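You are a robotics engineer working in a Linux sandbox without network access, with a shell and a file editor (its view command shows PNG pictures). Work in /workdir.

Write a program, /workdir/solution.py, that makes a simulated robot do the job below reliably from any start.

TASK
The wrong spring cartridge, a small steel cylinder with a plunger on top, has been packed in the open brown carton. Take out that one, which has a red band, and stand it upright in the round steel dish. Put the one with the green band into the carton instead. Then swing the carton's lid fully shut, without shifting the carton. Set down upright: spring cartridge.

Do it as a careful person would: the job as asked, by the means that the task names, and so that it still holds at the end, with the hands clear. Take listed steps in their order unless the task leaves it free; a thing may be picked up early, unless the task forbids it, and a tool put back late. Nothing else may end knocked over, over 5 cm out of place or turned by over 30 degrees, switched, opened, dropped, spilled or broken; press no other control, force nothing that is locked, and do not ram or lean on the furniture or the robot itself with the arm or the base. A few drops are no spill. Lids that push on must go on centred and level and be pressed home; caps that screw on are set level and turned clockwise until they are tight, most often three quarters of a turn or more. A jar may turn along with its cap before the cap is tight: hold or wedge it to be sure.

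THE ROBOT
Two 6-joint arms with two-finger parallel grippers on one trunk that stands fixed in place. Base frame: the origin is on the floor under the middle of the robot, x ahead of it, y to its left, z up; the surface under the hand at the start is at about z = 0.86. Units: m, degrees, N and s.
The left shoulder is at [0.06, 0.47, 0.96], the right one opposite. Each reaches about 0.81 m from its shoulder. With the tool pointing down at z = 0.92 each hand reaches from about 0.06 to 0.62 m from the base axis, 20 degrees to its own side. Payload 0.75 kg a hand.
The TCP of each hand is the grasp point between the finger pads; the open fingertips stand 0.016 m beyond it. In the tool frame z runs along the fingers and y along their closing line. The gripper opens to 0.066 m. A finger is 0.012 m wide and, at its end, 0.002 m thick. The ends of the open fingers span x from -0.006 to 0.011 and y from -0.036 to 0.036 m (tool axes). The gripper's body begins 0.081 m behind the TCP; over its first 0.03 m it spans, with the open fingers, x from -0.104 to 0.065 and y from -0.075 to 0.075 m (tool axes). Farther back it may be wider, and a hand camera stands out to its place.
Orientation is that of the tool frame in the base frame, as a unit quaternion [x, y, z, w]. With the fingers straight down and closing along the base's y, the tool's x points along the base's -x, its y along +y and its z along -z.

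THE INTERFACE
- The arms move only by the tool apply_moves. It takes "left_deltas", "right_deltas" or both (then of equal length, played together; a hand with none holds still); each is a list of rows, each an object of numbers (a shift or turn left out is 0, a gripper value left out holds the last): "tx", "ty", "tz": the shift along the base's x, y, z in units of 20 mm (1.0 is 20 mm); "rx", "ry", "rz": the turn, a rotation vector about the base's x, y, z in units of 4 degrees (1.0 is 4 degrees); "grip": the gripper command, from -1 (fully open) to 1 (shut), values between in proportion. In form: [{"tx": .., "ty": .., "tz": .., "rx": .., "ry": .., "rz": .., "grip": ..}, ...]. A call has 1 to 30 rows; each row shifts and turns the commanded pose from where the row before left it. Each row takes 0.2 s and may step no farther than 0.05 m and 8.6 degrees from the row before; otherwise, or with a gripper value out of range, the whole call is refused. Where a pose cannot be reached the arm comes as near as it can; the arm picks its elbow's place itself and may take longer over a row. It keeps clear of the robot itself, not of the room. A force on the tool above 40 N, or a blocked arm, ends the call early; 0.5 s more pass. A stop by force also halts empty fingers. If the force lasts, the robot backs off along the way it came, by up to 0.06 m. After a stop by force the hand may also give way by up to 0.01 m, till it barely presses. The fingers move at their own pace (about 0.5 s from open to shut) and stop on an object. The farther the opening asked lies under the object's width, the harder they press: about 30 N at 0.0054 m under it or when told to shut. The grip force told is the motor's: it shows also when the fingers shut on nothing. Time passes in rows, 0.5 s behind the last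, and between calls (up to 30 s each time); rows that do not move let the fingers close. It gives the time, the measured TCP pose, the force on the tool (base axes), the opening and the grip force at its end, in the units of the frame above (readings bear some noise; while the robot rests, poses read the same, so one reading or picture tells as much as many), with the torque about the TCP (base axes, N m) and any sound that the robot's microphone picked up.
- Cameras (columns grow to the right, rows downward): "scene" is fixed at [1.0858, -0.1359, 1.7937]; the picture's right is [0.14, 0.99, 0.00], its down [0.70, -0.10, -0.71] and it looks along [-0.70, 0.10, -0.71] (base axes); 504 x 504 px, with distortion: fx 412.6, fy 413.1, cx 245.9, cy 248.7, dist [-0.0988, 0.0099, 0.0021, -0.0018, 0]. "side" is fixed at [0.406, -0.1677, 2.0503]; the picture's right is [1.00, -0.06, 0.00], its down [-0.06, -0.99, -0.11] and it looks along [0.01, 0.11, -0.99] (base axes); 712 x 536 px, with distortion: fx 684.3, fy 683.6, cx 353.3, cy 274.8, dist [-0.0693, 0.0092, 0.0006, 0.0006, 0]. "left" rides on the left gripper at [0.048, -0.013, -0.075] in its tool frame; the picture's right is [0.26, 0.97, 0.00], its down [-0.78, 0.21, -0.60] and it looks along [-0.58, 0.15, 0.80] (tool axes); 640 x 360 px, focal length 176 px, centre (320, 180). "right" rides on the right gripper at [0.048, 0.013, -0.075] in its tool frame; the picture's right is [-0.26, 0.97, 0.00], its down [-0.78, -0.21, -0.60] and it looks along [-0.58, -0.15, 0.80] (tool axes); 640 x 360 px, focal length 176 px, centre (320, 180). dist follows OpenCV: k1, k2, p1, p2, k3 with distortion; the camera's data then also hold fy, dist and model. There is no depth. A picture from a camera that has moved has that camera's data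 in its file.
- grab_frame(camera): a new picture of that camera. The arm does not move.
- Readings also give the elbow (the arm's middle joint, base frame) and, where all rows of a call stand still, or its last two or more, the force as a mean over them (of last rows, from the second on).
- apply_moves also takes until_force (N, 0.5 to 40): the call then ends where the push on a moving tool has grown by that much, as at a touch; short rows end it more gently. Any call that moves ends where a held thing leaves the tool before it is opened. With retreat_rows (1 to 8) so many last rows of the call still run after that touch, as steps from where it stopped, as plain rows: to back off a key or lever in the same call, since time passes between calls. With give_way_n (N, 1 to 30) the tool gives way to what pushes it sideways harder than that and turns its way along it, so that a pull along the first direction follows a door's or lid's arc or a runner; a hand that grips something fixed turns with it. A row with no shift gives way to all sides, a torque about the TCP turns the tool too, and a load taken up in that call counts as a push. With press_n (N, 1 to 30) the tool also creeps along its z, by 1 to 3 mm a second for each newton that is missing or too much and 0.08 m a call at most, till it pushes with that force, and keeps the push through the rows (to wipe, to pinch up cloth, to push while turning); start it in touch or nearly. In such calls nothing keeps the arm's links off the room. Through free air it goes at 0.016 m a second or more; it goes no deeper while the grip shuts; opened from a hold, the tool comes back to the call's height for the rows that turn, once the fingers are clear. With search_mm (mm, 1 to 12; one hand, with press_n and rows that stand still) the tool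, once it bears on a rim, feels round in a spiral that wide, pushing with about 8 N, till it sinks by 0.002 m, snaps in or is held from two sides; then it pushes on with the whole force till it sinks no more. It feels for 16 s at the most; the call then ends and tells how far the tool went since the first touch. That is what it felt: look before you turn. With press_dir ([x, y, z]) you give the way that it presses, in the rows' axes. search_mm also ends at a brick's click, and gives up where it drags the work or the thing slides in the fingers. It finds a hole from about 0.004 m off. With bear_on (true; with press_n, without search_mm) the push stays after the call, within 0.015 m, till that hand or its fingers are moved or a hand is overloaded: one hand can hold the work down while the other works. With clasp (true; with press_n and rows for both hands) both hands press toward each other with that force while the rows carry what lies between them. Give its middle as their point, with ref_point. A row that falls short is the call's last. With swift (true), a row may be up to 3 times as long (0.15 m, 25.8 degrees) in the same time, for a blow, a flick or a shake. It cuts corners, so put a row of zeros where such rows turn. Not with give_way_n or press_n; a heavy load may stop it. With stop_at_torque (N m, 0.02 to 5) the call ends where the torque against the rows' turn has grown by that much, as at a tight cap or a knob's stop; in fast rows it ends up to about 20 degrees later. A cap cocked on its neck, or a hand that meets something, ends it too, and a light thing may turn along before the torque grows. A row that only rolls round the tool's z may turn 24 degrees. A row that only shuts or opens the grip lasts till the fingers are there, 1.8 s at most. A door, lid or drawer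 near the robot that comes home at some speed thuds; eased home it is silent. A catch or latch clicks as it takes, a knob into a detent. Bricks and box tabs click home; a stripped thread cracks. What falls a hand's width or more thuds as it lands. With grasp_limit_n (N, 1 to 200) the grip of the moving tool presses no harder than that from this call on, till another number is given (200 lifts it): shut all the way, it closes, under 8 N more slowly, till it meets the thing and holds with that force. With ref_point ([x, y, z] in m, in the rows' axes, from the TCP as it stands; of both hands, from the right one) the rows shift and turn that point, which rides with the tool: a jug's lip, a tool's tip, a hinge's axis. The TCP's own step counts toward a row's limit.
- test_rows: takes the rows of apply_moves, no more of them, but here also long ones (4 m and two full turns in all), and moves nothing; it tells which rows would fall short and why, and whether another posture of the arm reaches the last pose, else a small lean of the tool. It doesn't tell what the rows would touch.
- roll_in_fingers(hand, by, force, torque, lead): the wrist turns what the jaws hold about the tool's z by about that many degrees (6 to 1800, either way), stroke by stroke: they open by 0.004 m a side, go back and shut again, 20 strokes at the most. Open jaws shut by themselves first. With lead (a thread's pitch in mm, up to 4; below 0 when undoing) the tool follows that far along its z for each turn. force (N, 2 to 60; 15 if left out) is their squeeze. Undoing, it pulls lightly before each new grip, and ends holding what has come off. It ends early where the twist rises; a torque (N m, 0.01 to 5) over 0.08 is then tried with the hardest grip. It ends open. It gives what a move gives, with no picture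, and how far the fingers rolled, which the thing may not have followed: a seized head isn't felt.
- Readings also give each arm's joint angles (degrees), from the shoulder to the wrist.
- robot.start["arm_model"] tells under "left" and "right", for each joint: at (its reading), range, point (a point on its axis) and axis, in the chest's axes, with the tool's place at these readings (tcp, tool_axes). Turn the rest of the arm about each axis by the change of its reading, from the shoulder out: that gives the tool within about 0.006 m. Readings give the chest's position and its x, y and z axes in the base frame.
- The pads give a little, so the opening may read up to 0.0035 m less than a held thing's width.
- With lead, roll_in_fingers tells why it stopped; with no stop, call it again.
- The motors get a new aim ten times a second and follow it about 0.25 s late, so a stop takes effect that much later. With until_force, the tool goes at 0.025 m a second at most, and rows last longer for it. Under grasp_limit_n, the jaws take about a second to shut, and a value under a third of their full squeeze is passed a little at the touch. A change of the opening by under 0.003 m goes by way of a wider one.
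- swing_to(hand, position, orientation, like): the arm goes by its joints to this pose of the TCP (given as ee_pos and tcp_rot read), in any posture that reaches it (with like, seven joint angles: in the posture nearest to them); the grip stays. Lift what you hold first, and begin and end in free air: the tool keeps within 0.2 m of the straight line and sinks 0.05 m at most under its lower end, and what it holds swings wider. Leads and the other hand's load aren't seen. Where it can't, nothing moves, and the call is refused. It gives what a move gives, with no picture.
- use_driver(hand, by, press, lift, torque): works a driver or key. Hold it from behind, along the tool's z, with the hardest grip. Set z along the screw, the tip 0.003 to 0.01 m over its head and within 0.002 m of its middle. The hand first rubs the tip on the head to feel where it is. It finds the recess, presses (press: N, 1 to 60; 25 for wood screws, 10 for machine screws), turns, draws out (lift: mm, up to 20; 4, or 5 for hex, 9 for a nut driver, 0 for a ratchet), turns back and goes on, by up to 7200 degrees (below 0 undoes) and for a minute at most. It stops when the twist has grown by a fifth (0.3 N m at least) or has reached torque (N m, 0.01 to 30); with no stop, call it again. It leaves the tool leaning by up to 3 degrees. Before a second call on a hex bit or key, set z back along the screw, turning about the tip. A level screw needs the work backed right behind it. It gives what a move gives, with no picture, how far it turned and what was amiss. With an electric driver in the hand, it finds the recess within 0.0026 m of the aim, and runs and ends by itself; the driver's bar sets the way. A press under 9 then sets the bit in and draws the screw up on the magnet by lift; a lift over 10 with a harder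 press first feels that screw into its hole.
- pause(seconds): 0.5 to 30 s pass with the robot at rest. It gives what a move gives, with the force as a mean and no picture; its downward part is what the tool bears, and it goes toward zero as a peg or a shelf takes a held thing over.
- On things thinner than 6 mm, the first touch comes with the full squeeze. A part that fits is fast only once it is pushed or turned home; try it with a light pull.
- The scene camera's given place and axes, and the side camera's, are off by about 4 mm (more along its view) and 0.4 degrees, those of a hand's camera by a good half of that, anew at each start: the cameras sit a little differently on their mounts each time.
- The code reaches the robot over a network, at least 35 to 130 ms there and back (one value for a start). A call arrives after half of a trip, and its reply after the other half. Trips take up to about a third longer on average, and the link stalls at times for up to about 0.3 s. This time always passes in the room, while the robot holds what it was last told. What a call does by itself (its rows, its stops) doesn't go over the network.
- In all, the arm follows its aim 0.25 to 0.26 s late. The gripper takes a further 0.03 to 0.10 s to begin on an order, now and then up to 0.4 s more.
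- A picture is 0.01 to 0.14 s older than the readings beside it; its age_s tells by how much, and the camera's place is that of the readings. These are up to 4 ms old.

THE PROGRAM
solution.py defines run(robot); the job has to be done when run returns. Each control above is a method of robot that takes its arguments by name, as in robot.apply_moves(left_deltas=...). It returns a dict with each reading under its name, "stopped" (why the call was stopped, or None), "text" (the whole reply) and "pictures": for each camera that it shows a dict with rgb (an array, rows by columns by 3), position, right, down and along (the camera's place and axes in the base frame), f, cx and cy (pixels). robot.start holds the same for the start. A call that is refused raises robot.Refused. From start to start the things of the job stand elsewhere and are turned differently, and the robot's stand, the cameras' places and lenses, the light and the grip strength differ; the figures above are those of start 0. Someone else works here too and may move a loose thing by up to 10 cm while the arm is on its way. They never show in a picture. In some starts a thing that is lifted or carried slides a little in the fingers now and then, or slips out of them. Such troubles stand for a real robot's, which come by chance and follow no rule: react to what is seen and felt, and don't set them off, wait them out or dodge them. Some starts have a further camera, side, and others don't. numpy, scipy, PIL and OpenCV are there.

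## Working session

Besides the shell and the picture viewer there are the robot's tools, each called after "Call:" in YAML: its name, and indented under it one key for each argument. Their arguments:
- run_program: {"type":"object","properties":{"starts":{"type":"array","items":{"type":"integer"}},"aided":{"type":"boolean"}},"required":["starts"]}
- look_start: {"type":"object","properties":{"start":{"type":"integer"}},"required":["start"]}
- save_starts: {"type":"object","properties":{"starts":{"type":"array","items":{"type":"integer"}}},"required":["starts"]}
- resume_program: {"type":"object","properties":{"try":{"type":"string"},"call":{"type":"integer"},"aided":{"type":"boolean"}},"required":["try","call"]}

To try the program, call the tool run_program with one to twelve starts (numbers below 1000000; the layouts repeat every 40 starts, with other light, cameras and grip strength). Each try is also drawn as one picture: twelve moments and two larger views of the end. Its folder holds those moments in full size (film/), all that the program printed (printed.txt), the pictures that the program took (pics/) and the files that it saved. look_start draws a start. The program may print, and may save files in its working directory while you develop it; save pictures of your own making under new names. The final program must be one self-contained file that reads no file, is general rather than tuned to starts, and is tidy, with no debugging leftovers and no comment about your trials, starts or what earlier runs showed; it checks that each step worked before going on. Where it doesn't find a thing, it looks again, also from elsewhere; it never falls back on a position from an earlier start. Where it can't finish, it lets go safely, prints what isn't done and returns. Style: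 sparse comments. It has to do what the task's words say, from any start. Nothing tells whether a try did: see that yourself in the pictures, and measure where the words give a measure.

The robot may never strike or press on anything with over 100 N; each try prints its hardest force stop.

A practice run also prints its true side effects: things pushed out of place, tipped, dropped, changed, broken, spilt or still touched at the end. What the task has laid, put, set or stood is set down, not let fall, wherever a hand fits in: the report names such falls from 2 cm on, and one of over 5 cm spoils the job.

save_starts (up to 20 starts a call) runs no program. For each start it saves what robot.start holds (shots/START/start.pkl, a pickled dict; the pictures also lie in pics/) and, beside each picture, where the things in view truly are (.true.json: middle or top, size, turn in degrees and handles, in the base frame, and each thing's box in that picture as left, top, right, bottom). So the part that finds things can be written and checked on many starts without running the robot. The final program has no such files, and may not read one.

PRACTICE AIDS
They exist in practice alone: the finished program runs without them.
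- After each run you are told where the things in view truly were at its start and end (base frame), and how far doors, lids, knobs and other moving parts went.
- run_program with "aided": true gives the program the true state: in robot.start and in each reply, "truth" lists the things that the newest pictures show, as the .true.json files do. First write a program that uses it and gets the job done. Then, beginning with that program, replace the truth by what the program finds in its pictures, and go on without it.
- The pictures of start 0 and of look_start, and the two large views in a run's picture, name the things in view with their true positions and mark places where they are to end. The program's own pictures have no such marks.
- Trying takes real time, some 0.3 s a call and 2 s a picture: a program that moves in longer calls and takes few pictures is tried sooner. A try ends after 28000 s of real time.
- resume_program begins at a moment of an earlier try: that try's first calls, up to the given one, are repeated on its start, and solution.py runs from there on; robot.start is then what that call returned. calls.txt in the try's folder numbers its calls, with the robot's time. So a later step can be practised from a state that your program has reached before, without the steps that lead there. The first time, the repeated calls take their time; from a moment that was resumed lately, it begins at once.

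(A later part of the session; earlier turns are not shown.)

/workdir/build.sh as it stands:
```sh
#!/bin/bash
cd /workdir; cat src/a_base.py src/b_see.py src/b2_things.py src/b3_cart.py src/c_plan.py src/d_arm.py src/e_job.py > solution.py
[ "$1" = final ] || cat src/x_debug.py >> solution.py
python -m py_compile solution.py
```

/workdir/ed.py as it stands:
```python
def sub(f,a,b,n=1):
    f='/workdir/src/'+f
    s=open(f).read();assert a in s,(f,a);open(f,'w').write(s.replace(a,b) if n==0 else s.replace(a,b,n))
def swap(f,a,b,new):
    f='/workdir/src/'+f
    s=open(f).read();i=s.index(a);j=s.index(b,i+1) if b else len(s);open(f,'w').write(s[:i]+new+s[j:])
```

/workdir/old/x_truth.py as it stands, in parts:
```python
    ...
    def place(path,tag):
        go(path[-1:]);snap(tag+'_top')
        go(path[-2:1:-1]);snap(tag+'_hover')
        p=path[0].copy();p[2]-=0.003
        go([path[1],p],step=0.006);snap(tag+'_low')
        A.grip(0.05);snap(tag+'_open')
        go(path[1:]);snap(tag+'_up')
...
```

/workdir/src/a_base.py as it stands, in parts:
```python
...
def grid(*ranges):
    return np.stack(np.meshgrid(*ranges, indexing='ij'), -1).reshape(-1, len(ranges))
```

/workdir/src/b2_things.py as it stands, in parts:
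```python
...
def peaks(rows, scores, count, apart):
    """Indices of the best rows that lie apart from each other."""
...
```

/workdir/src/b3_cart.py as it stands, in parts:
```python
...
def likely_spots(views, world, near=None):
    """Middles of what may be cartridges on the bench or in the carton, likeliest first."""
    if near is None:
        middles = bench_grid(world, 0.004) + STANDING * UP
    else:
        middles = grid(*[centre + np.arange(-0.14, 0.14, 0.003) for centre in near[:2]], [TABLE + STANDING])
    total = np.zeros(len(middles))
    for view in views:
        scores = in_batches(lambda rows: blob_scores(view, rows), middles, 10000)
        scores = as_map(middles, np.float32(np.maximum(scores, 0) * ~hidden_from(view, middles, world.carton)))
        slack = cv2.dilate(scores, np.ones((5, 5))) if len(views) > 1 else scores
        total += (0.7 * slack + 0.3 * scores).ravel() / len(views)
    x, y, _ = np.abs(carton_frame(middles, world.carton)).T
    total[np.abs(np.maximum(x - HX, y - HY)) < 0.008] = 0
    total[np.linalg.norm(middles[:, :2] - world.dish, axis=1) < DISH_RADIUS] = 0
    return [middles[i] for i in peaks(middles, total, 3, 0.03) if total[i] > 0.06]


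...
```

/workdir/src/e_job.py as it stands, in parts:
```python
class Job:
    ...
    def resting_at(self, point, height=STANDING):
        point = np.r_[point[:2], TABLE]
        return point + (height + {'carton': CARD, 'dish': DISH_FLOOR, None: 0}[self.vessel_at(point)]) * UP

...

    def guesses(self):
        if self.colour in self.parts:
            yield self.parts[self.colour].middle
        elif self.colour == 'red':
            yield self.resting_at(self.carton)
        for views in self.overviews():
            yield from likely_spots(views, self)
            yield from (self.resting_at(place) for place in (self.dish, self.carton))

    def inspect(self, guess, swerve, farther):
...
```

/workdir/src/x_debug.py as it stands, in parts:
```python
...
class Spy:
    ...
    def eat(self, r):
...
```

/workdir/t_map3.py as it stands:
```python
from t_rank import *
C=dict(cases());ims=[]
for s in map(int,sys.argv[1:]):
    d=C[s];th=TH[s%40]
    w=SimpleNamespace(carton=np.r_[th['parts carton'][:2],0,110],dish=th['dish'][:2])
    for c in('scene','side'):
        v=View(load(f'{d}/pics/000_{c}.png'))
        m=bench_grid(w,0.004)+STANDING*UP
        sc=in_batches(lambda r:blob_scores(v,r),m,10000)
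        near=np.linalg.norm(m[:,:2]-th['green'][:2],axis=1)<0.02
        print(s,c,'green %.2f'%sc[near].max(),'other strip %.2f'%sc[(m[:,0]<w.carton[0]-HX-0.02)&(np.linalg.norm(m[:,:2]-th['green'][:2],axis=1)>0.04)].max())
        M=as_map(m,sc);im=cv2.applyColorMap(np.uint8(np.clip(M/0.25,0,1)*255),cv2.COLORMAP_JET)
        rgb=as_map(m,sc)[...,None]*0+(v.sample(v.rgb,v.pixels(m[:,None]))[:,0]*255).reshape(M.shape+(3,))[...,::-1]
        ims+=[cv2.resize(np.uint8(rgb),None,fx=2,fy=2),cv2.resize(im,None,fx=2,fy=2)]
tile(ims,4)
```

View /workdir/v/a.png

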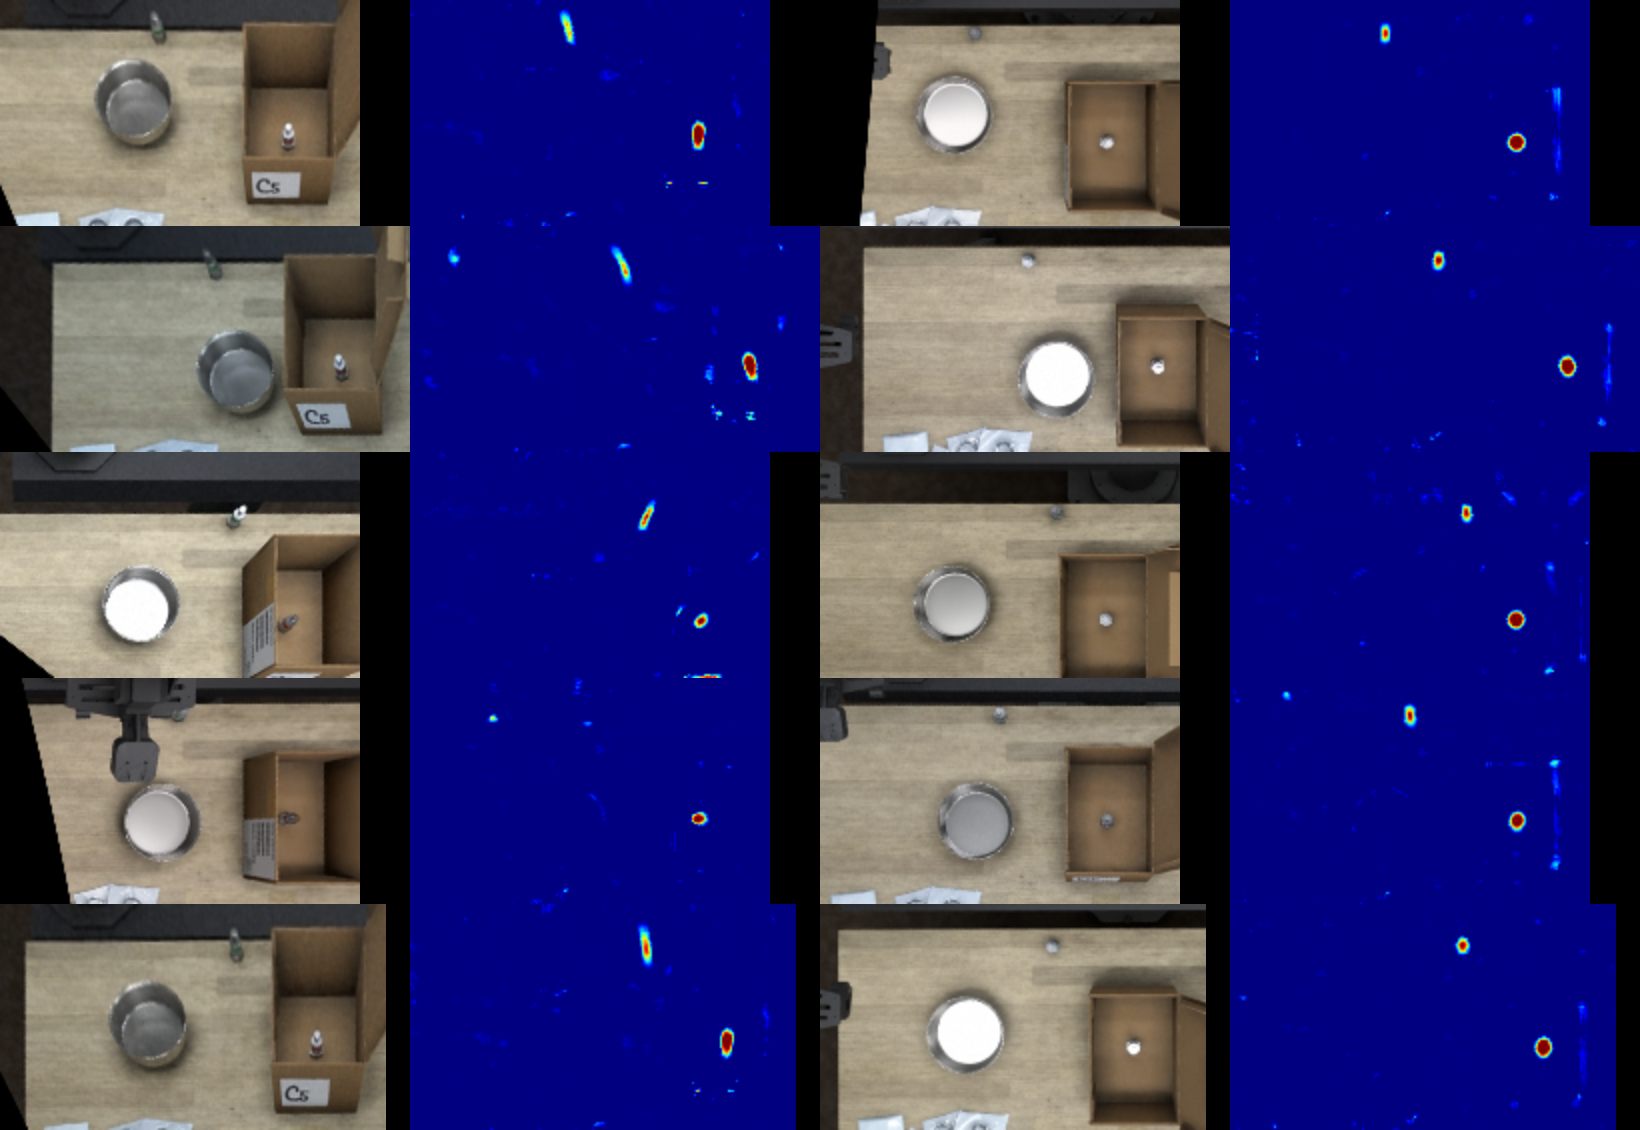

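```bash
cd /workdir && python t_map3.py 161 123; cat src/x_debug.py | head -150
```

```text
161 scene green 0.19 other strip 0.14
161 side green 0.26 other strip 0.02
123 scene green 0.07 other strip 0.11
123 side green 0.24 other strip 0.05


import pickle, traceback, time
_run = run
LOG, TRUTH, T = [], {}, [0.0]
np.set_printoptions(precision=1, suppress=True, linewidth=200)
_out, _calls = open('trace.txt', 'w'), open('moves.txt', 'w', buffering=1)


def note(*a):
    print('%6.1f' % T[0], *a, file=_out, flush=True)


def mm(v):
    return (np.asarray(v) * 1000).round().astype(int)


def pose_text(p):
    return f'{mm(p[:3])}{p[3:].round().astype(int)}'


class Spy:
    def __init__(self, robot):
        self._r, self.start, self.Refused, self.calls = robot, robot.start, robot.Refused, 0
        if 'left' not in robot.start['pictures']:
            self.start = dict(robot.start, pictures={c: robot.grab_frame(camera=c)['pictures'][c] for c in ('scene', 'side', 'left', 'right')})
        self.eat(robot.start)

    def eat(self, r):
        T[0] = r.get('t', T[0])
        if 'truth' in r:
            TRUTH['parts'] = [(mm(t['centre']).tolist(), t['tilt']) for t in r['truth'] if t['name'] == 'spring cartridge']
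            for t in r['truth']:
                if t['name'] == 'parts carton': TRUTH['carton'] = mm(t['centre'][:2]).tolist() + [t['yaw']]
                if t['name'] == 'dish': TRUTH['dish'] = mm(t['top'][:2]).tolist()
                if t['name'] == 'carton lid': TRUTH['lid'] = t['now']

    def __getattr__(self, name):
        def call(**k):
            r = getattr(self._r, name)(**k)
            self.calls += 1
            self.eat(r)
            if name == 'grab_frame':
                LOG.append(dict(t=T[0], call=self.calls, camera=k['camera'], picture=r['pictures'][k['camera']], truth=dict(TRUTH), fits=[]))
                note(f'#{len(LOG) - 1} call {self.calls}', k['camera'], TRUTH)
            else:
                h = 'left' if 'left_deltas' in k else 'right'
                print(self.calls, T[0], h, len(k.get(h + '_deltas', [])), mm(r[h + '_ee_pos']), r[h + '_finger_gap'], r[h + '_gripper_force'], r[h + '_wrist_force'], r[h + '_joint angles'], r.get('stopped'), TRUTH, file=_calls)
            if 'out of reach' in r.get('text', ''): note('!! short', re.search('can: (.*)', r['text'])[1][:60])
            heard = [l for l in r.get('text', '').split('\n') if 'heard' in l]
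            if r.get('stopped') or heard: note('   !!', r.get('stopped'), heard)
            return r
        return call


def wrap(owner, name, after, before=None):
    f = getattr(owner, name) if owner else globals()[name]
    def g(*a, **k):
        if before: before(*a)
        r = f(*a, **k)
        after(r, *a)
        return r
    setattr(owner, name, g) if owner else globals().__setitem__(name, g)


def _look(v, arm):
    LOG[-1].update(arm=SimpleNamespace(position=arm.position, axes=arm.axes, gap=arm.gap, shift=arm.shift, twist=arm.twist))
    note('   at', mm(arm.position), 'want', pose_text(arm.pose), 'dz', mm(arm.shift[2]), 'E', Rotation.from_matrix(arm.twist).as_rotvec(degrees=True), 'gap', arm.gap)


def _hand(r, view, edges, spread):
    LOG[-1]['fits'].append(view.pixels((edges[0] - view.tcp - r[0]) @ r[1] + view.tcp))
    note('   hand', mm(r[0]), Rotation.from_matrix(r[1]).as_rotvec(degrees=True), round(r[2], 2))


def _cart(r, view, middle, axis, *a):
    B = np.c_[(*across(r[1]), r[1])]
    LOG[-1]['fits'].append(view.pixels(cartridge_edges((view.position - r[0]) @ B)[0] @ B.T + r[0]))
    note('   cart', mm(r[0]), 'moved', mm(r[0] - middle), 'axis', (r[1] * 57).round(), 'fit', round(r[2], 2), 'red', round(r[3], 2))


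wrap(Arm, 'look', _look)
wrap(None, 'fit_hand', _hand)
wrap(None, 'fit_cartridge', _cart)
wrap(None, 'find_carton', lambda r, *a: note('carton', mm(r[1][:2]), r[1][2:], round(r[0], 2)))
wrap(None, 'find_dish', lambda r, *a: note('dish', mm(r[1]), round(r[0], 2)))
wrap(None, 'likely_spots', lambda r, *a: note('   spots', [mm(p[:2]).tolist() for p in r]))
wrap(None, 'way_out', lambda r, arm, p, w: len(r) > 2 and note('   way', pose_text(r[0]), pose_text(r[-1]), mm(rate(arm, r, w))))
wrap(None, 'route', lambda r, arm, g, w: note('   route', arm.hand, pose_text(g), len(r), mm(rate(arm, r, w, arm.gap).min())))
wrap(Job, 'sight_lid', lambda r, j: note('lidseen', j.carton[3], TRUTH.get('lid'), 'open', round(OPENFIT[-1], 2)))
OPENFIT = []
wrap(None, 'open_lid', lambda r, *a: OPENFIT.append(r[0]))

wrap(Arm, 'reach', lambda r, arm, p, w=0.003, *a: (r := np.linalg.norm(arm.position - p[:3])) > max(w, 0.005) and note('   reach off', mm(r), mm(arm.position - p[:3]), pose_text(p)))
wrap(Arm, 'grip', lambda r, arm, g: note('grip', g, arm.gap, mm(arm.position)))
wrap(Arm, 'touch_down', lambda r, arm, h, *a: note('touch', mm(arm.position[2] - h), 'load' if r else 'NOSTALL', arm.load and (mm(arm.load.middle).tolist(), int(stance(arm.load.axis)))))
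wrap(Job, 'grasp_pose', lambda r, j, arm, part, hold, s: note('   grasp', arm.hand, hold, mm(r[0]), pose_text(r[1])))
wrap(Job, 'drop_pose', lambda r, j, arm, aim: note('   drop', aim, mm(r[0]), pose_text(r[1])))
wrap(Job, 'choose', lambda r, *a: note('choose', r and (r[0].hand[0], 'head' if r[1].args[2] else 'body', r[2], mm(r[1]()[0]))))
wrap(Job, 'locate', lambda r, *a: note('found', r.colour, mm(r.middle), (r.axis * 10).round(), round(r.fit, 2)))
for _n in ('pick', 'put', 'survey', 'swing_lid', 'press_lid'):
    wrap(Job, _n, lambda r, *a: None, lambda *a, n=_n: note('BEGIN', n))
_print = print


def print(*a, **k):
    if 'file' not in k:
        note('SAY', *a)
    _print(*a, **k)


DROPS = 0
_lower, _dropped = Job.lower, [0]


def lower(self, arm, plan, sight, lowest):
    if lowest and _dropped[0] < DROPS and abs(stance(arm.load.axis)) < 30 and self.vessel_at(arm.position) == ('carton' if self.colour == 'red' else None):
        _dropped[0] += 1
        rng = np.random.default_rng(int(1e6 * abs(self.dish[0])))
        up = way_out(arm, arm.pose, self)
        self.thread(arm, up[1:])
        path = route(arm, way_out(arm, plan()[1], self)[-1], self)
        k = rng.integers(1, len(path))
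        arm.follow(path[:k], rest=0)
        note('DROP', k, len(path))
        arm.follow(path[k:k + 3], gap=0.04)
        arm.grip(0)
    return _lower(self, arm, plan, sight, lowest)


Job.lower = lower


def run(robot):
    spy = Spy(robot)
    try:
        _run(spy)
    except Exception:
        note(traceback.format_exc())
        print(traceback.format_exc()[-300:])
    finally:
        note('DONE', spy.calls, TRUTH)
        for l in LOG:
            l['picture'] = dict(l['picture'], rgb=cv2.imencode('.png', np.asarray(l['picture']['rgb']))[1])
        pickle.dump(LOG, open('log.pkl', 'wb'))
```

View /workdir/v/a.png

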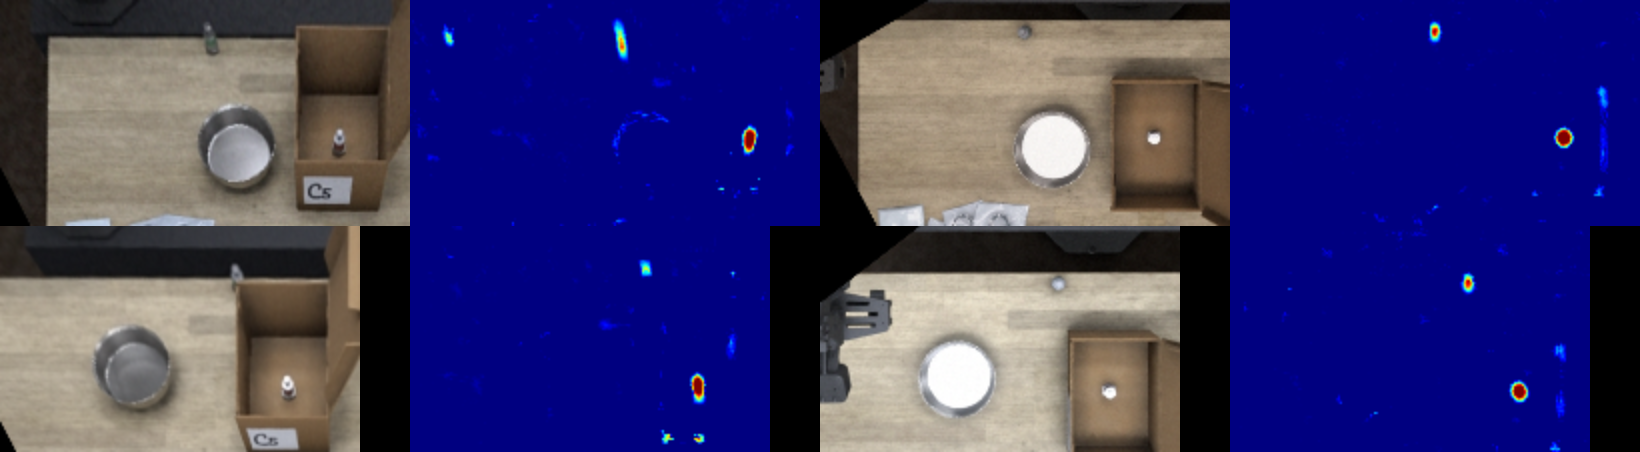

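```bash
cd /workdir && python - <<'E'
from ed import *
sub('e_job.py','''    def guesses(self):
        if self.colour in self.parts:''','''    def guesses(self):
        """Where the cartridge was, what looks like one from afar, and once over the bench, place after place."""
        sweep = map(self.resting_at, grid((0.27, 0.43), np.arange(self.carton[1] + 0.03, -0.6, -0.15)))
        if self.colour in self.parts:''')
sub('e_job.py','''            yield from (self.resting_at(place) for place in (self.dish, self.carton))
''','''            yield from map(self.resting_at, (self.dish, self.carton))
            yield from sweep
''')
sub('b3_cart.py','peaks(middles, total, 3, 0.03)','peaks(middles, total, 4, 0.03)')
sub('x_debug.py','''        self.eat(robot.start)
''','''        if NOSIDE:
            self.start = dict(self.start, pictures={c: p for c, p in self.start['pictures'].items() if c != 'side'})
        self.eat(robot.start)
''')
sub('x_debug.py','DROPS = 0\n','''DROPS, NOSIDE, BLIND = 0, 1, 1
if BLIND:
    _spots = likely_spots
    likely_spots = lambda views, world, near=None: [] if near is None else _spots(views, world, near)
''')
E
./build.sh && cat br.py
```

```text
import sys,re,glob
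# brief trace: python br.py RUN [from to]
r,_,s=sys.argv[1].partition('_');d=sorted(glob.glob(f'/workdir/runs/{int(r):03d}_start{s or "*"}'))[0];L=open(d+'/trace.txt').read().split('\n')
if len(sys.argv)>2:
    a,b=map(float,sys.argv[2:4])
    for l in L:
        try: t=float(l[:6])
        except: t=a
        if a<=t<=b: print(re.sub(r"'(parts|carton|dish|lid)': ",'',l)[:150])
else:
    o=[]
    for l in L:
        t=l[:6].strip().split('.')[0];x=l[7:].strip()
        if x.startswith('BEGIN'): x[6:12]!='survey' and o.append(f"{t}:{x[6:].split()[0]}")
        elif x.startswith('SAY'): o.append(f"{t}:<{x[4:].replace('Trying again: ','')[:50]}>")
        elif x.startswith('DROP'): o.append('DROP')
        elif x.startswith('lidseen'): o.append(x)
        elif x.startswith('drop ') and not any(y==x.split()[1] for y in o[-1:]): o.append(x.split()[1])
        elif x.startswith('!!'): o.append(f"{t}:!!"+('SLIP' if 'left the tool' in x else x[3:70]))
        elif x.startswith('touch'): o.append(x)
        elif x.startswith('choose'): o.append(re.sub(r'np.int64|[(),]','',x))
        elif x.startswith('reach off') and int(x.split()[2])>7: o.append(f"{t}:off{x.split()[2]}")
        elif x.startswith('grip 0 ') and float(x.split()[2])>0.001: o.append('gap'+x.split()[2])
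        elif x.startswith('DONE'): o.append(t+' '+re.sub(r"'(parts|carton|dish|lid)': ",'',x))
        elif 'Error' in l or 'Failed' in l or 'Refused' in l: o.append(l)
    print(d[14:],re.sub(r'(\d+):!!stopped in row[^<]*<stopped in row[^>]*force[^>]*>',r'\1:F40',' '.join(o)).replace("'",''))
```

Call:
run_program:
  starts: [620,123,22,161,6]
  aided: true

```text
start 620: the program ran to its end; ended at 300 s after 201 calls; force stops 0; side effects: none; picture: runs/038_start620/film.png
truly, at the start (base frame, m): spring cartridge middle [0.45, -0.049, 0.876], turned -90.0 degrees; dish top [0.395, -0.351, 0.874], turned 162.0 degrees; spring cartridge middle [0.232, -0.312, 0.873], turned -59.0 degrees; parts carton middle [0.45, -0.05, 0.916], turned 0.0 degrees; carton lid middle [0.45, 0.061, 1.054], turned to 110.1 degrees (shut 0.0, open 175.0); cartridge plunger middle [0.232, -0.312, 0.892], slid to -0.0 (shut 0.0, open 0.009); steel parts dish middle [0.395, -0.351, 0.881], turned 162.0 degrees; tare key middle [0.52, 0.446, 0.888], slid to -0.0 (shut 0.0, open 0.002); sample key middle [0.52, 0.42, 0.888], slid to -0.0 (shut 0.0, open 0.002); gauge zero key middle [0.579, 0.285, 0.985], slid to -0.0 (shut 0.0, open 0.002); gauge spindle middle [0.589, 0.285, 0.998], slid to -0.0 (shut 0.0, open 0.03); tester power switch middle [0.528, 0.62, 0.895], turned to -35.0 degrees (shut -35.0, open 35.0); lifting lever middle [0.579, 0.221, 1.044], turned to 0.0 degrees (shut 0.0, open 30.0); counting scale middle [0.61, 0.47, 0.886], turned -90.0 degrees; carton tuck flap middle [0.45, 0.077, 1.128], turned to -4.0 degrees (shut -4.0, open 35.0); bagged timing belt middle [0.62, -0.43, 0.865], turned 16.0 degrees
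truly, at the end (base frame, m): spring cartridge middle [0.397, -0.349, 0.887], turned -94.0 degrees; dish top [0.395, -0.351, 0.874], turned 162.0 degrees; spring cartridge middle [0.445, -0.05, 0.876], turned 153.0 degrees; parts carton middle [0.45, -0.05, 0.916], turned 0.0 degrees; carton lid middle [0.45, -0.051, 0.972], turned to -0.0 degrees (shut 0.0, open 175.0); cartridge plunger middle [0.397, -0.349, 0.906], slid to -0.0 (shut 0.0, open 0.009); steel parts dish middle [0.395, -0.351, 0.881], turned 162.0 degrees; tare key middle [0.52, 0.446, 0.888], slid to -0.0 (shut 0.0, open 0.002); sample key middle [0.52, 0.42, 0.888], slid to -0.0 (shut 0.0, open 0.002); gauge zero key middle [0.579, 0.285, 0.985], slid to -0.0 (shut 0.0, open 0.002); gauge spindle middle [0.589, 0.285, 0.998], slid to -0.0 (shut 0.0, open 0.03); tester power switch middle [0.528, 0.62, 0.895], turned to -35.0 degrees (shut -35.0, open 35.0); lifting lever middle [0.579, 0.221, 1.044], turned to 0.0 degrees (shut 0.0, open 30.0); counting scale middle [0.61, 0.47, 0.886], turned -90.0 degrees; carton tuck flap middle [0.45, -0.126, 0.962], turned to -0.6 degrees (shut -4.0, open 35.0); bagged timing belt middle [0.62, -0.43, 0.865], turned 16.0 degrees
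truly, parts that move: carton lid turns from 0 (shut) to 175 (open) degrees: 110.1 at the start, 0 to 110.2 on the way, -0 at the end; cartridge plunger slides from 0 (shut) to 9 (open) mm: -0 at the start, -0 to -0 on the way, -0 at the end; tare key slides from 0 (shut) to 2 (open) mm: -0 at the start, -0 to -0 on the way, -0 at the end; sample key slides from 0 (shut) to 2 (open) mm: -0 at the start, -0 to -0 on the way, -0 at the end; gauge zero key slides from 0 (shut) to 2 (open) mm: -0 at the start, -0 to -0 on the way, -0 at the end; gauge spindle slides from 0 (shut) to 30 (open) mm: -0 at the start, -0 to -0 on the way, -0 at the end; tester power switch turns from -35 (shut) to 35 (open) degrees: -35 at the start, -35 to -35 on the way, -35 at the end; lifting lever turns from 0 (shut) to 30 (open) degrees: 0 at the start, 0 to 0 on the way, 0 at the end
Trying again: the cartridge is out of sight.
Done.

start 123: the program ran to its end; ended at 366 s after 257 calls; force stops 0; side effects: none; picture: runs/038_start123/film.png
truly, at the start (base frame, m): spring cartridge middle [0.5, -0.049, 0.876], turned -90.0 degrees; dish top [0.471, -0.35, 0.874], turned -154.0 degrees; spring cartridge middle [0.285, -0.15, 0.873], turned 137.0 degrees; parts carton middle [0.5, -0.05, 0.916], turned 0.0 degrees; carton lid middle [0.5, 0.061, 1.054], turned to 110.1 degrees (shut 0.0, open 175.0); steel parts dish middle [0.471, -0.35, 0.881], turned -154.0 degrees; tare key middle [0.57, 0.446, 0.888], slid to -0.0 (shut 0.0, open 0.002); sample key middle [0.57, 0.42, 0.888], slid to -0.0 (shut 0.0, open 0.002); tester power switch middle [0.578, 0.62, 0.895], turned to -35.0 degrees (shut -35.0, open 35.0); gauge zero key middle [0.629, 0.285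, 0.985], slid to -0.0 (shut 0.0, open 0.002); cartridge plunger middle [0.285, -0.15, 0.892], slid to -0.0 (shut 0.0, open 0.009); gauge spindle middle [0.639, 0.285, 0.998], slid to -0.0 (shut 0.0, open 0.03); lifting lever middle [0.629, 0.221, 1.044], turned to 0.0 degrees (shut 0.0, open 30.0); test key middle [0.585, 0.654, 0.894], slid to -0.0 (shut 0.0, open 0.002); carton tuck flap middle [0.5, 0.077, 1.128], turned to -4.0 degrees (shut -4.0, open 35.0)
truly, at the end (base frame, m): spring cartridge middle [0.471, -0.348, 0.887], turned -88.0 degrees; dish top [0.471, -0.35, 0.874], turned -154.0 degrees; spring cartridge middle [0.497, -0.028, 0.876], turned 154.0 degrees; parts carton middle [0.5, -0.05, 0.916], turned 0.0 degrees; carton lid middle [0.5, -0.051, 0.972], turned to -0.0 degrees (shut 0.0, open 175.0); cartridge plunger middle [0.471, -0.348, 0.906], slid to -0.0 (shut 0.0, open 0.009); steel parts dish middle [0.471, -0.35, 0.881], turned -154.0 degrees; tare key middle [0.57, 0.446, 0.888], slid to -0.0 (shut 0.0, open 0.002); sample key middle [0.57, 0.42, 0.888], slid to -0.0 (shut 0.0, open 0.002); tester power switch middle [0.578, 0.62, 0.895], turned to -35.0 degrees (shut -35.0, open 35.0); gauge zero key middle [0.629, 0.285, 0.985], slid to -0.0 (shut 0.0, open 0.002); gauge spindle middle [0.639, 0.285, 0.998], slid to -0.0 (shut 0.0, open 0.03); lifting lever middle [0.629, 0.221, 1.044], turned to 0.0 degrees (shut 0.0, open 30.0); test key middle [0.585, 0.654, 0.894], slid to -0.0 (shut 0.0, open 0.002); carton tuck flap middle [0.5, -0.126, 0.962], turned to -0.6 degrees (shut -4.0, open 35.0); counting scale middle [0.66, 0.47, 0.886], turned -90.0 degrees
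truly, parts that move: carton lid turns from 0 (shut) to 175 (open) degrees: 110.1 at the start, -0 to 110.2 on the way, -0 at the end; tare key slides from 0 (shut) to 2 (open) mm: -0 at the start, -0 to -0 on the way, -0 at the end; sample key slides from 0 (shut) to 2 (open) mm: -0 at the start, -0 to -0 on the way, -0 at the end; tester power switch turns from -35 (shut) to 35 (open) degrees: -35 at the start, -35 to -35 on the way, -35 at the end; gauge zero key slides from 0 (shut) to 2 (open) mm: -0 at the start, -0 to -0 on the way, -0 at the end; cartridge plunger slides from 0 (shut) to 9 (open) mm: -0 at the start, -0 to -0 on the way, -0 at the end; gauge spindle slides from 0 (shut) to 30 (open) mm: -0 at the start, -0 to -0 on the way, -0 at the end; lifting lever turns from 0 (shut) to 30 (open) degrees: 0 at the start, 0 to 0 on the way, 0 at the end
Trying again: the cartridge is out of sight.
Trying again: the cartridge slipped out of the fingers.
Trying again: stopped in row 1 (right hand): the held thing left the tool; the commanded pose is now the measured one.
Trying again: the cartridge slipped out of the fingers.
Trying again: stopped in row 3 (right hand): the held thing left the tool; the commanded pose is now the measured one.
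Done.

start 22: the program ran to its end; ended at 1147 s after 737 calls; force stops 1, the hardest at 40 N; side effects: carton was pushed out of place; picture: runs/038_start22/film.png
truly, at the start (base frame, m): spring cartridge middle [0.45, -0.049, 0.876], turned -90.0 degrees; dish top [0.457, -0.309, 0.874], turned -108.0 degrees; spring cartridge middle [0.24, -0.264, 0.873], turned -44.0 degrees; parts carton middle [0.45, -0.05, 0.916], turned 0.0 degrees; carton lid middle [0.45, 0.061, 1.054], turned to 110.1 degrees (shut 0.0, open 175.0); cartridge plunger middle [0.24, -0.264, 0.892], slid to -0.0 (shut 0.0, open 0.009); tare key middle [0.52, 0.446, 0.888], slid to -0.0 (shut 0.0, open 0.002); sample key middle [0.52, 0.42, 0.888], slid to -0.0 (shut 0.0, open 0.002); steel parts dish middle [0.457, -0.309, 0.881], turned -108.0 degrees; gauge spindle middle [0.589, 0.285, 0.998], slid to -0.0 (shut 0.0, open 0.03); tester power switch middle [0.528, 0.62, 0.895], turned to -35.0 degrees (shut -35.0, open 35.0); lifting lever middle [0.579, 0.221, 1.044], turned to 0.0 degrees (shut 0.0, open 30.0); counting scale middle [0.61, 0.47, 0.886], turned -90.0 degrees; carton tuck flap middle [0.45, 0.077, 1.128], turned to -4.0 degrees (shut -4.0, open 35.0); bagged timing belt middle [0.62, -0.43, 0.865], turned 16.0 degrees; height gauge middle [0.615, 0.285, 0.967], turned -90.0 degrees
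truly, at the end (base frame, m): spring cartridge middle [0.467, -0.326, 0.887], turned 48.0 degrees; dish top [0.464, -0.326, 0.874], turned -113.0 degrees; spring cartridge middle [0.511, -0.155, 0.898], turned -14.0 degrees; parts carton middle [0.505, -0.144, 0.936], turned 16.0 degrees; carton lid middle [0.455, 0.028, 0.956], turned to 175.0 degrees (shut 0.0, open 175.0); cartridge plunger middle [0.467, -0.326, 0.906], slid to -0.0 (shut 0.0, open 0.009); steel parts dish middle [0.464, -0.326, 0.881], turned -113.0 degrees; gauge spindle middle [0.589, 0.285, 0.998], slid to -0.0 (shut 0.0, open 0.03); tester power switch middle [0.528, 0.62, 0.895], turned to -35.0 degrees (shut -35.0, open 35.0); lifting lever middle [0.579, 0.221, 1.043], turned to 1.6 degrees (shut 0.0, open 30.0); counting scale middle [0.61, 0.47, 0.886], turned -90.0 degrees; bagged timing belt middle [0.62, -0.43, 0.865], turned 16.0 degrees; bagged timing belt middle [0.616, -0.358, 0.867], turned -11.0 degrees; bagged timing belt middle [0.627, -0.558, 0.865], turned 6.0 degrees; cartridge plunger middle [0.51, -0.15, 0.916], slid to -0.0 (shut 0.0, open 0.009)
truly, parts that move: carton lid turns from 0 (shut) to 175 (open) degrees: 110.1 at the start, 110.1 to 175 on the way, 175 at the end; cartridge plunger slides from 0 (shut) to 9 (open) mm: -0 at the start, -0 to -0 on the way, -0 at the end; tare key slides from 0 (shut) to 2 (open) mm: -0 at the start, -0 to -0 on the way, -0 at the end; sample key slides from 0 (shut) to 2 (open) mm: -0 at the start, -0 to -0 on the way, -0 at the end; gauge spindle slides from 0 (shut) to 30 (open) mm: -0 at the start, -0 to -0 on the way, -0 at the end; tester power switch turns from -35 (shut) to 35 (open) degrees: -35 at the start,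 -35 to -35 on the way, -35 at the end; lifting lever turns from 0 (shut) to 30 (open) degrees: 0 at the start, 0 to 1.6 on the way, 1.6 at the end; carton tuck flap turns from -4 (shut) to 35 (open) degrees: -4 at the start, -4 to 9.7 on the way, -4 at the end
Trying again: the cartridge is out of sight.
Trying again: the hand is held up.
Trying again: the cartridge slipped out of the fingers.
Trying again: stopped in row 2 (right hand): the held thing left the tool; the commanded pose is now the measured one.
Trying again: the cartridge is out of sight.
Trying again: stopped in row 2 (right hand): the force on the tool passed its limit at 40 N (the readings are from after the stop); the commanded pose is now the measured one.
Trying again: the cartridge is out of sight.
Trying again: the cartridge slipped out of the fingers.
Trying again: stopped in row 1 (right hand): the held thing left the tool; the commanded pose is now the measured one.
Trying again: the carton looks otherwise than it should.
Trying again: the carton looks otherwise than it should.
Trying again: the carton looks otherwise than it should.
Trying again: the carton looks otherwise than it should.
Not done: shut the lid.

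start 161: the program ran to its end; ended at 376 s after 268 calls; force stops 0; side effects: none; picture: runs/038_start161/film.png
truly, at the start (base frame, m): spring cartridge middle [0.45, 0.051, 0.876], turned -90.0 degrees; dish top [0.47, -0.15, 0.874], turned -90.0 degrees; spring cartridge middle [0.24, -0.209, 0.873], turned 157.0 degrees; parts carton middle [0.45, 0.05, 0.916], turned 0.0 degrees; carton lid middle [0.45, 0.161, 1.054], turned to 110.1 degrees (shut 0.0, open 175.0); carton tuck flap middle [0.45, 0.177, 1.128], turned to -4.0 degrees (shut -4.0, open 35.0); lifting lever middle [0.579, 0.321, 1.044], turned to 0.0 degrees (shut 0.0, open 30.0); gauge zero key middle [0.579, 0.385, 0.985], slid to -0.0 (shut 0.0, open 0.002); gauge spindle middle [0.589, 0.385, 0.998], slid to -0.0 (shut 0.0, open 0.03); sample key middle [0.52, 0.52, 0.888], slid to -0.0 (shut 0.0, open 0.002); tare key middle [0.52, 0.546, 0.888], slid to -0.0 (shut 0.0, open 0.002); cartridge plunger middle [0.24, -0.209, 0.892], slid to -0.0 (shut 0.0, open 0.009); height gauge middle [0.615, 0.385, 0.967], turned -90.0 degrees; counting scale middle [0.61, 0.57, 0.886], turned -90.0 degrees; tester power switch middle [0.528, 0.72, 0.895], turned to -35.0 degrees (shut -35.0, open 35.0); bagged timing belt middle [0.627, -0.458, 0.865], turned 6.0 degrees
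truly, at the end (base frame, m): spring cartridge middle [0.471, -0.147, 0.887], turned -88.0 degrees; dish top [0.47, -0.15, 0.874], turned -90.0 degrees; spring cartridge middle [0.458, 0.053, 0.876], turned 147.0 degrees; parts carton middle [0.449, 0.052, 0.916], turned 0.0 degrees; carton lid middle [0.449, 0.051, 0.972], turned to -0.0 degrees (shut 0.0, open 175.0); lifting lever middle [0.579, 0.321, 1.044], turned to 0.0 degrees (shut 0.0, open 30.0); gauge zero key middle [0.579, 0.385, 0.985], slid to -0.0 (shut 0.0, open 0.002); gauge spindle middle [0.589, 0.385, 0.998], slid to -0.0 (shut 0.0, open 0.03); sample key middle [0.52, 0.52, 0.888], slid to -0.0 (shut 0.0, open 0.002); tare key middle [0.52, 0.546, 0.888], slid to -0.0 (shut 0.0, open 0.002); height gauge middle [0.615, 0.385, 0.967], turned -90.0 degrees; counting scale middle [0.61, 0.57, 0.886], turned -90.0 degrees; tester power switch middle [0.528, 0.72, 0.895], turned to -35.0 degrees (shut -35.0, open 35.0); bagged timing belt middle [0.627, -0.458, 0.865], turned 6.0 degrees; cartridge plunger middle [0.471, -0.147, 0.906], slid to -0.0 (shut 0.0, open 0.009)
truly, parts that move: carton lid turns from 0 (shut) to 175 (open) degrees: 110.1 at the start, -0 to 111.9 on the way, -0 at the end; carton tuck flap turns from -4 (shut) to 35 (open) degrees: -4 at the start, -4 to 0.8 on the way, -0.6 at the end; lifting lever turns from 0 (shut) to 30 (open) degrees: 0 at the start, 0 to 0 on the way, 0 at the end; gauge zero key slides from 0 (shut) to 2 (open) mm: -0 at the start, -0 to -0 on the way, -0 at the end; gauge spindle slides from 0 (shut) to 30 (open) mm: -0 at the start, -0 to -0 on the way, -0 at the end; sample key slides from 0 (shut) to 2 (open) mm: -0 at the start, -0 to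 -0 on the way, -0 at the end; tare key slides from 0 (shut) to 2 (open) mm: -0 at the start, -0 to -0 on the way, -0 at the end; cartridge plunger slides from 0 (shut) to 9 (open) mm: -0 at the start, -0 to -0 on the way, -0 at the end
Done.

start 6: the program ran to its end; ended at 267 s after 179 calls; force stops 0; side effects: none; picture: runs/038_start6/film.png
truly, at the start (base frame, m): spring cartridge middle [0.45, -0.049, 0.876], turned -90.0 degrees; dish top [0.421, -0.332, 0.874], turned -159.0 degrees; spring cartridge middle [0.282, -0.134, 0.873], turned 150.0 degrees; parts carton middle [0.45, -0.05, 0.916], turned 0.0 degrees; carton lid middle [0.45, 0.061, 1.054], turned to 110.1 degrees (shut 0.0, open 175.0); steel parts dish middle [0.421, -0.332, 0.881], turned -159.0 degrees; tare key middle [0.52, 0.446, 0.888], slid to -0.0 (shut 0.0, open 0.002); sample key middle [0.52, 0.42, 0.888], slid to -0.0 (shut 0.0, open 0.002); gauge zero key middle [0.579, 0.285, 0.985], slid to -0.0 (shut 0.0, open 0.002); gauge spindle middle [0.589, 0.285, 0.998], slid to -0.0 (shut 0.0, open 0.03); tester power switch middle [0.528, 0.62, 0.895], turned to -35.0 degrees (shut -35.0, open 35.0); lifting lever middle [0.579, 0.221, 1.044], turned to 0.0 degrees (shut 0.0, open 30.0); counting scale middle [0.61, 0.47, 0.886], turned -90.0 degrees; carton tuck flap middle [0.45, 0.077, 1.128], turned to -4.0 degrees (shut -4.0, open 35.0); cartridge plunger middle [0.282, -0.134, 0.892], slid to -0.0 (shut 0.0, open 0.009); bagged timing belt middle [0.62, -0.43, 0.865], turned 16.0 degrees
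truly, at the end (base frame, m): spring cartridge middle [0.421, -0.334, 0.887], turned -87.0 degrees; dish top [0.421, -0.332, 0.874], turned -159.0 degrees; spring cartridge middle [0.45, -0.065, 0.876], turned 25.0 degrees; parts carton middle [0.45, -0.05, 0.916], turned 0.0 degrees; carton lid middle [0.45, -0.051, 0.972], turned to -0.0 degrees (shut 0.0, open 175.0); cartridge plunger middle [0.421, -0.334, 0.906], slid to -0.0 (shut 0.0, open 0.009); steel parts dish middle [0.421, -0.332, 0.881], turned -159.0 degrees; tare key middle [0.52, 0.446, 0.888], slid to -0.0 (shut 0.0, open 0.002); sample key middle [0.52, 0.42, 0.888], slid to -0.0 (shut 0.0, open 0.002); gauge zero key middle [0.579, 0.285, 0.985], slid to -0.0 (shut 0.0, open 0.002); tester power switch middle [0.528, 0.62, 0.895], turned to -35.0 degrees (shut -35.0, open 35.0); gauge spindle middle [0.589, 0.285, 0.998], slid to -0.0 (shut 0.0, open 0.03); lifting lever middle [0.579, 0.221, 1.044], turned to 0.0 degrees (shut 0.0, open 30.0); counting scale middle [0.61, 0.47, 0.886], turned -90.0 degrees; carton tuck flap middle [0.45, -0.126, 0.962], turned to -0.6 degrees (shut -4.0, open 35.0); bagged timing belt middle [0.62, -0.43, 0.865], turned 16.0 degrees
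truly, parts that move: carton lid turns from 0 (shut) to 175 (open) degrees: 110.1 at the start, -0 to 110.2 on the way, -0 at the end; tare key slides from 0 (shut) to 2 (open) mm: -0 at the start, -0 to -0 on the way, -0 at the end; sample key slides from 0 (shut) to 2 (open) mm: -0 at the start, -0 to -0 on the way, -0 at the end; gauge zero key slides from 0 (shut) to 2 (open) mm: -0 at the start, -0 to -0 on the way, -0 at the end; gauge spindle slides from 0 (shut) to 30 (open) mm: -0 at the start, -0 to -0 on the way, -0 at the end; tester power switch turns from -35 (shut) to 35 (open) degrees: -35 at the start, -35 to -35 on the way, -35 at the end; lifting lever turns from 0 (shut) to 30 (open) degrees: 0 at the start, 0 to 0 on the way, 0 at the end; carton tuck flap turns from -4 (shut) to 35 (open) degrees: -4 at the start, -4 to 0.9 on the way, -0.6 at the end
Trying again: the cartridge is out of sight.
Done.
```

```bash
cd /workdir && python br.py 38_22; cat mv.py vw.py
```

```text
038_start22 choose r body dish 13 22:pick 40:<the cartridge is out of sight.> choose r body dish 8 55:pick 87:off10 87:<the hand is held up.> choose r body dish 12 107:pick gap0.0214 140:put dish 150:!!None [heard: thud] 150:<the cartridge slipped out of the fingers.> 151:!!SLIP 151:<stopped in row 2 (right hand): the held thing left> choose r head dish -2 237:pick 279:<the cartridge is out of sight.> choose r head dish -9 380:pick 425:F40 choose r body dish 19 462:pick 485:<the cartridge is out of sight.> choose r body lay -1 497:pick gap0.0278 522:put lay touch -3 load ([4, 0, 12], -101) choose r body stand 11 575:pick gap0.0211 601:put stand touch 7 load ([-1, 1, 14], -49) choose r body dish 19 666:pick gap0.0211 697:put dish 708:!!None [heard: thud] 708:<the cartridge slipped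 out of the fingers.> 709:!!SLIP 709:<stopped in row 1 (right hand): the held thing left> choose l body stand 6 730:pick gap0.0285 770:put stand touch -7 load ([5, 1, 13], -54) choose r body dish 19 844:pick gap0.0211 862:put dish touch 0 load ([3, 1, 16], 19) choose r body carton 19 923:pick gap0.0211 944:put carton 970:off8 touch -1 load ([2, 0, 15], 2) 1012:swing_lid 1018:!!short row 11 (row 11: the arm cant take that pose from this postu 1019:!!short row 1 (row 1: the arm cant take that pose from this posture 1019:!!short row 1 (row 1: the arm cant take that pose from this posture 1020:!!short row 1 (row 1: the arm cant take that pose from this posture 1022:!!short row 1 (row 1: the arm cant take that pose from this posture 1024:!!short row 1 (row 1: the arm cant take that pose from this posture 1029:!!None [heard: thud] 1036:!!short row 24 (row 24: the arm cant take that pose from this postu 1036:!!None [heard: thud] 1057:<the carton looks otherwise than it should.> 1057:press_lid touch -17 NOSTALL None 1085:<the carton looks otherwise than it should.> 1085:press_lid touch -16 NOSTALL None 1112:<the carton looks otherwise than it should.> 1112:press_lid touch -17 NOSTALL None 1140:<the carton looks otherwise than it should.> 1146:<Not done: shut the lid.> 1146 DONE 737 {[([467, -326, 887], 0), ([511, -155, 898], 15)], [464, -326], [505, -144, 16.0], 175.0}
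import sys,re
a,b=map(float,sys.argv[2:4])
for l in open(f'/workdir/runs/{sys.argv[1].replace("_","_start").zfill(len(sys.argv[1])+5+3-len(sys.argv[1].split("_")[0]))}/moves.txt'):
    if a<=float(l.split()[1])<=b:
        l=re.sub(r"'(parts|carton|dish|lid)': ",'',l.strip());l=re.sub(r'\[[^\[\]]*,[^\[\]]*,[^\[\]]*,[^\[\]]*,[^\[\]]*\]','',l) if len(sys.argv)<5 else l
        print(re.sub('stopped.*?{','STOP {',l).replace('None','').replace(',','')[:190])
from common import *
# python vw.py RUN cols scale idx...
def load(run):
    L=pickle.load(open(glob.glob('/workdir/runs/%03d_start%s'%(int(run.split('_')[0]),(run+'_*').split('_')[1]))[0]+'/log.pkl','rb'))
    for l in L: l['picture']['rgb']=cv2.imdecode(l['picture']['rgb'],1)
    return L
if __name__=='__main__':
    L=load(sys.argv[1]);ims=[];k=float(sys.argv[3])
    for i in map(int,sys.argv[4:]):
        l=L[i];im=cv2.resize(((l['picture']['rgb'][...,::-1]/255)**0.75*255).astype(np.uint8),None,fx=k,fy=k,interpolation=cv2.INTER_CUBIC)
        for P in l['fits']:
            for p in P.reshape(-1,2)[::2]:
                if abs(p).max()<5000: cv2.circle(im,tuple(((p+0.5)*k-0.5).round().astype(int).tolist()),1,(0,255,255),-1)
        cv2.putText(im,f"{i%len(L)} t{l['t']:.0f}",(5,18),0,0.6,(0,0,255),2);ims.append(im)
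    tile(ims,int(sys.argv[2]))
```

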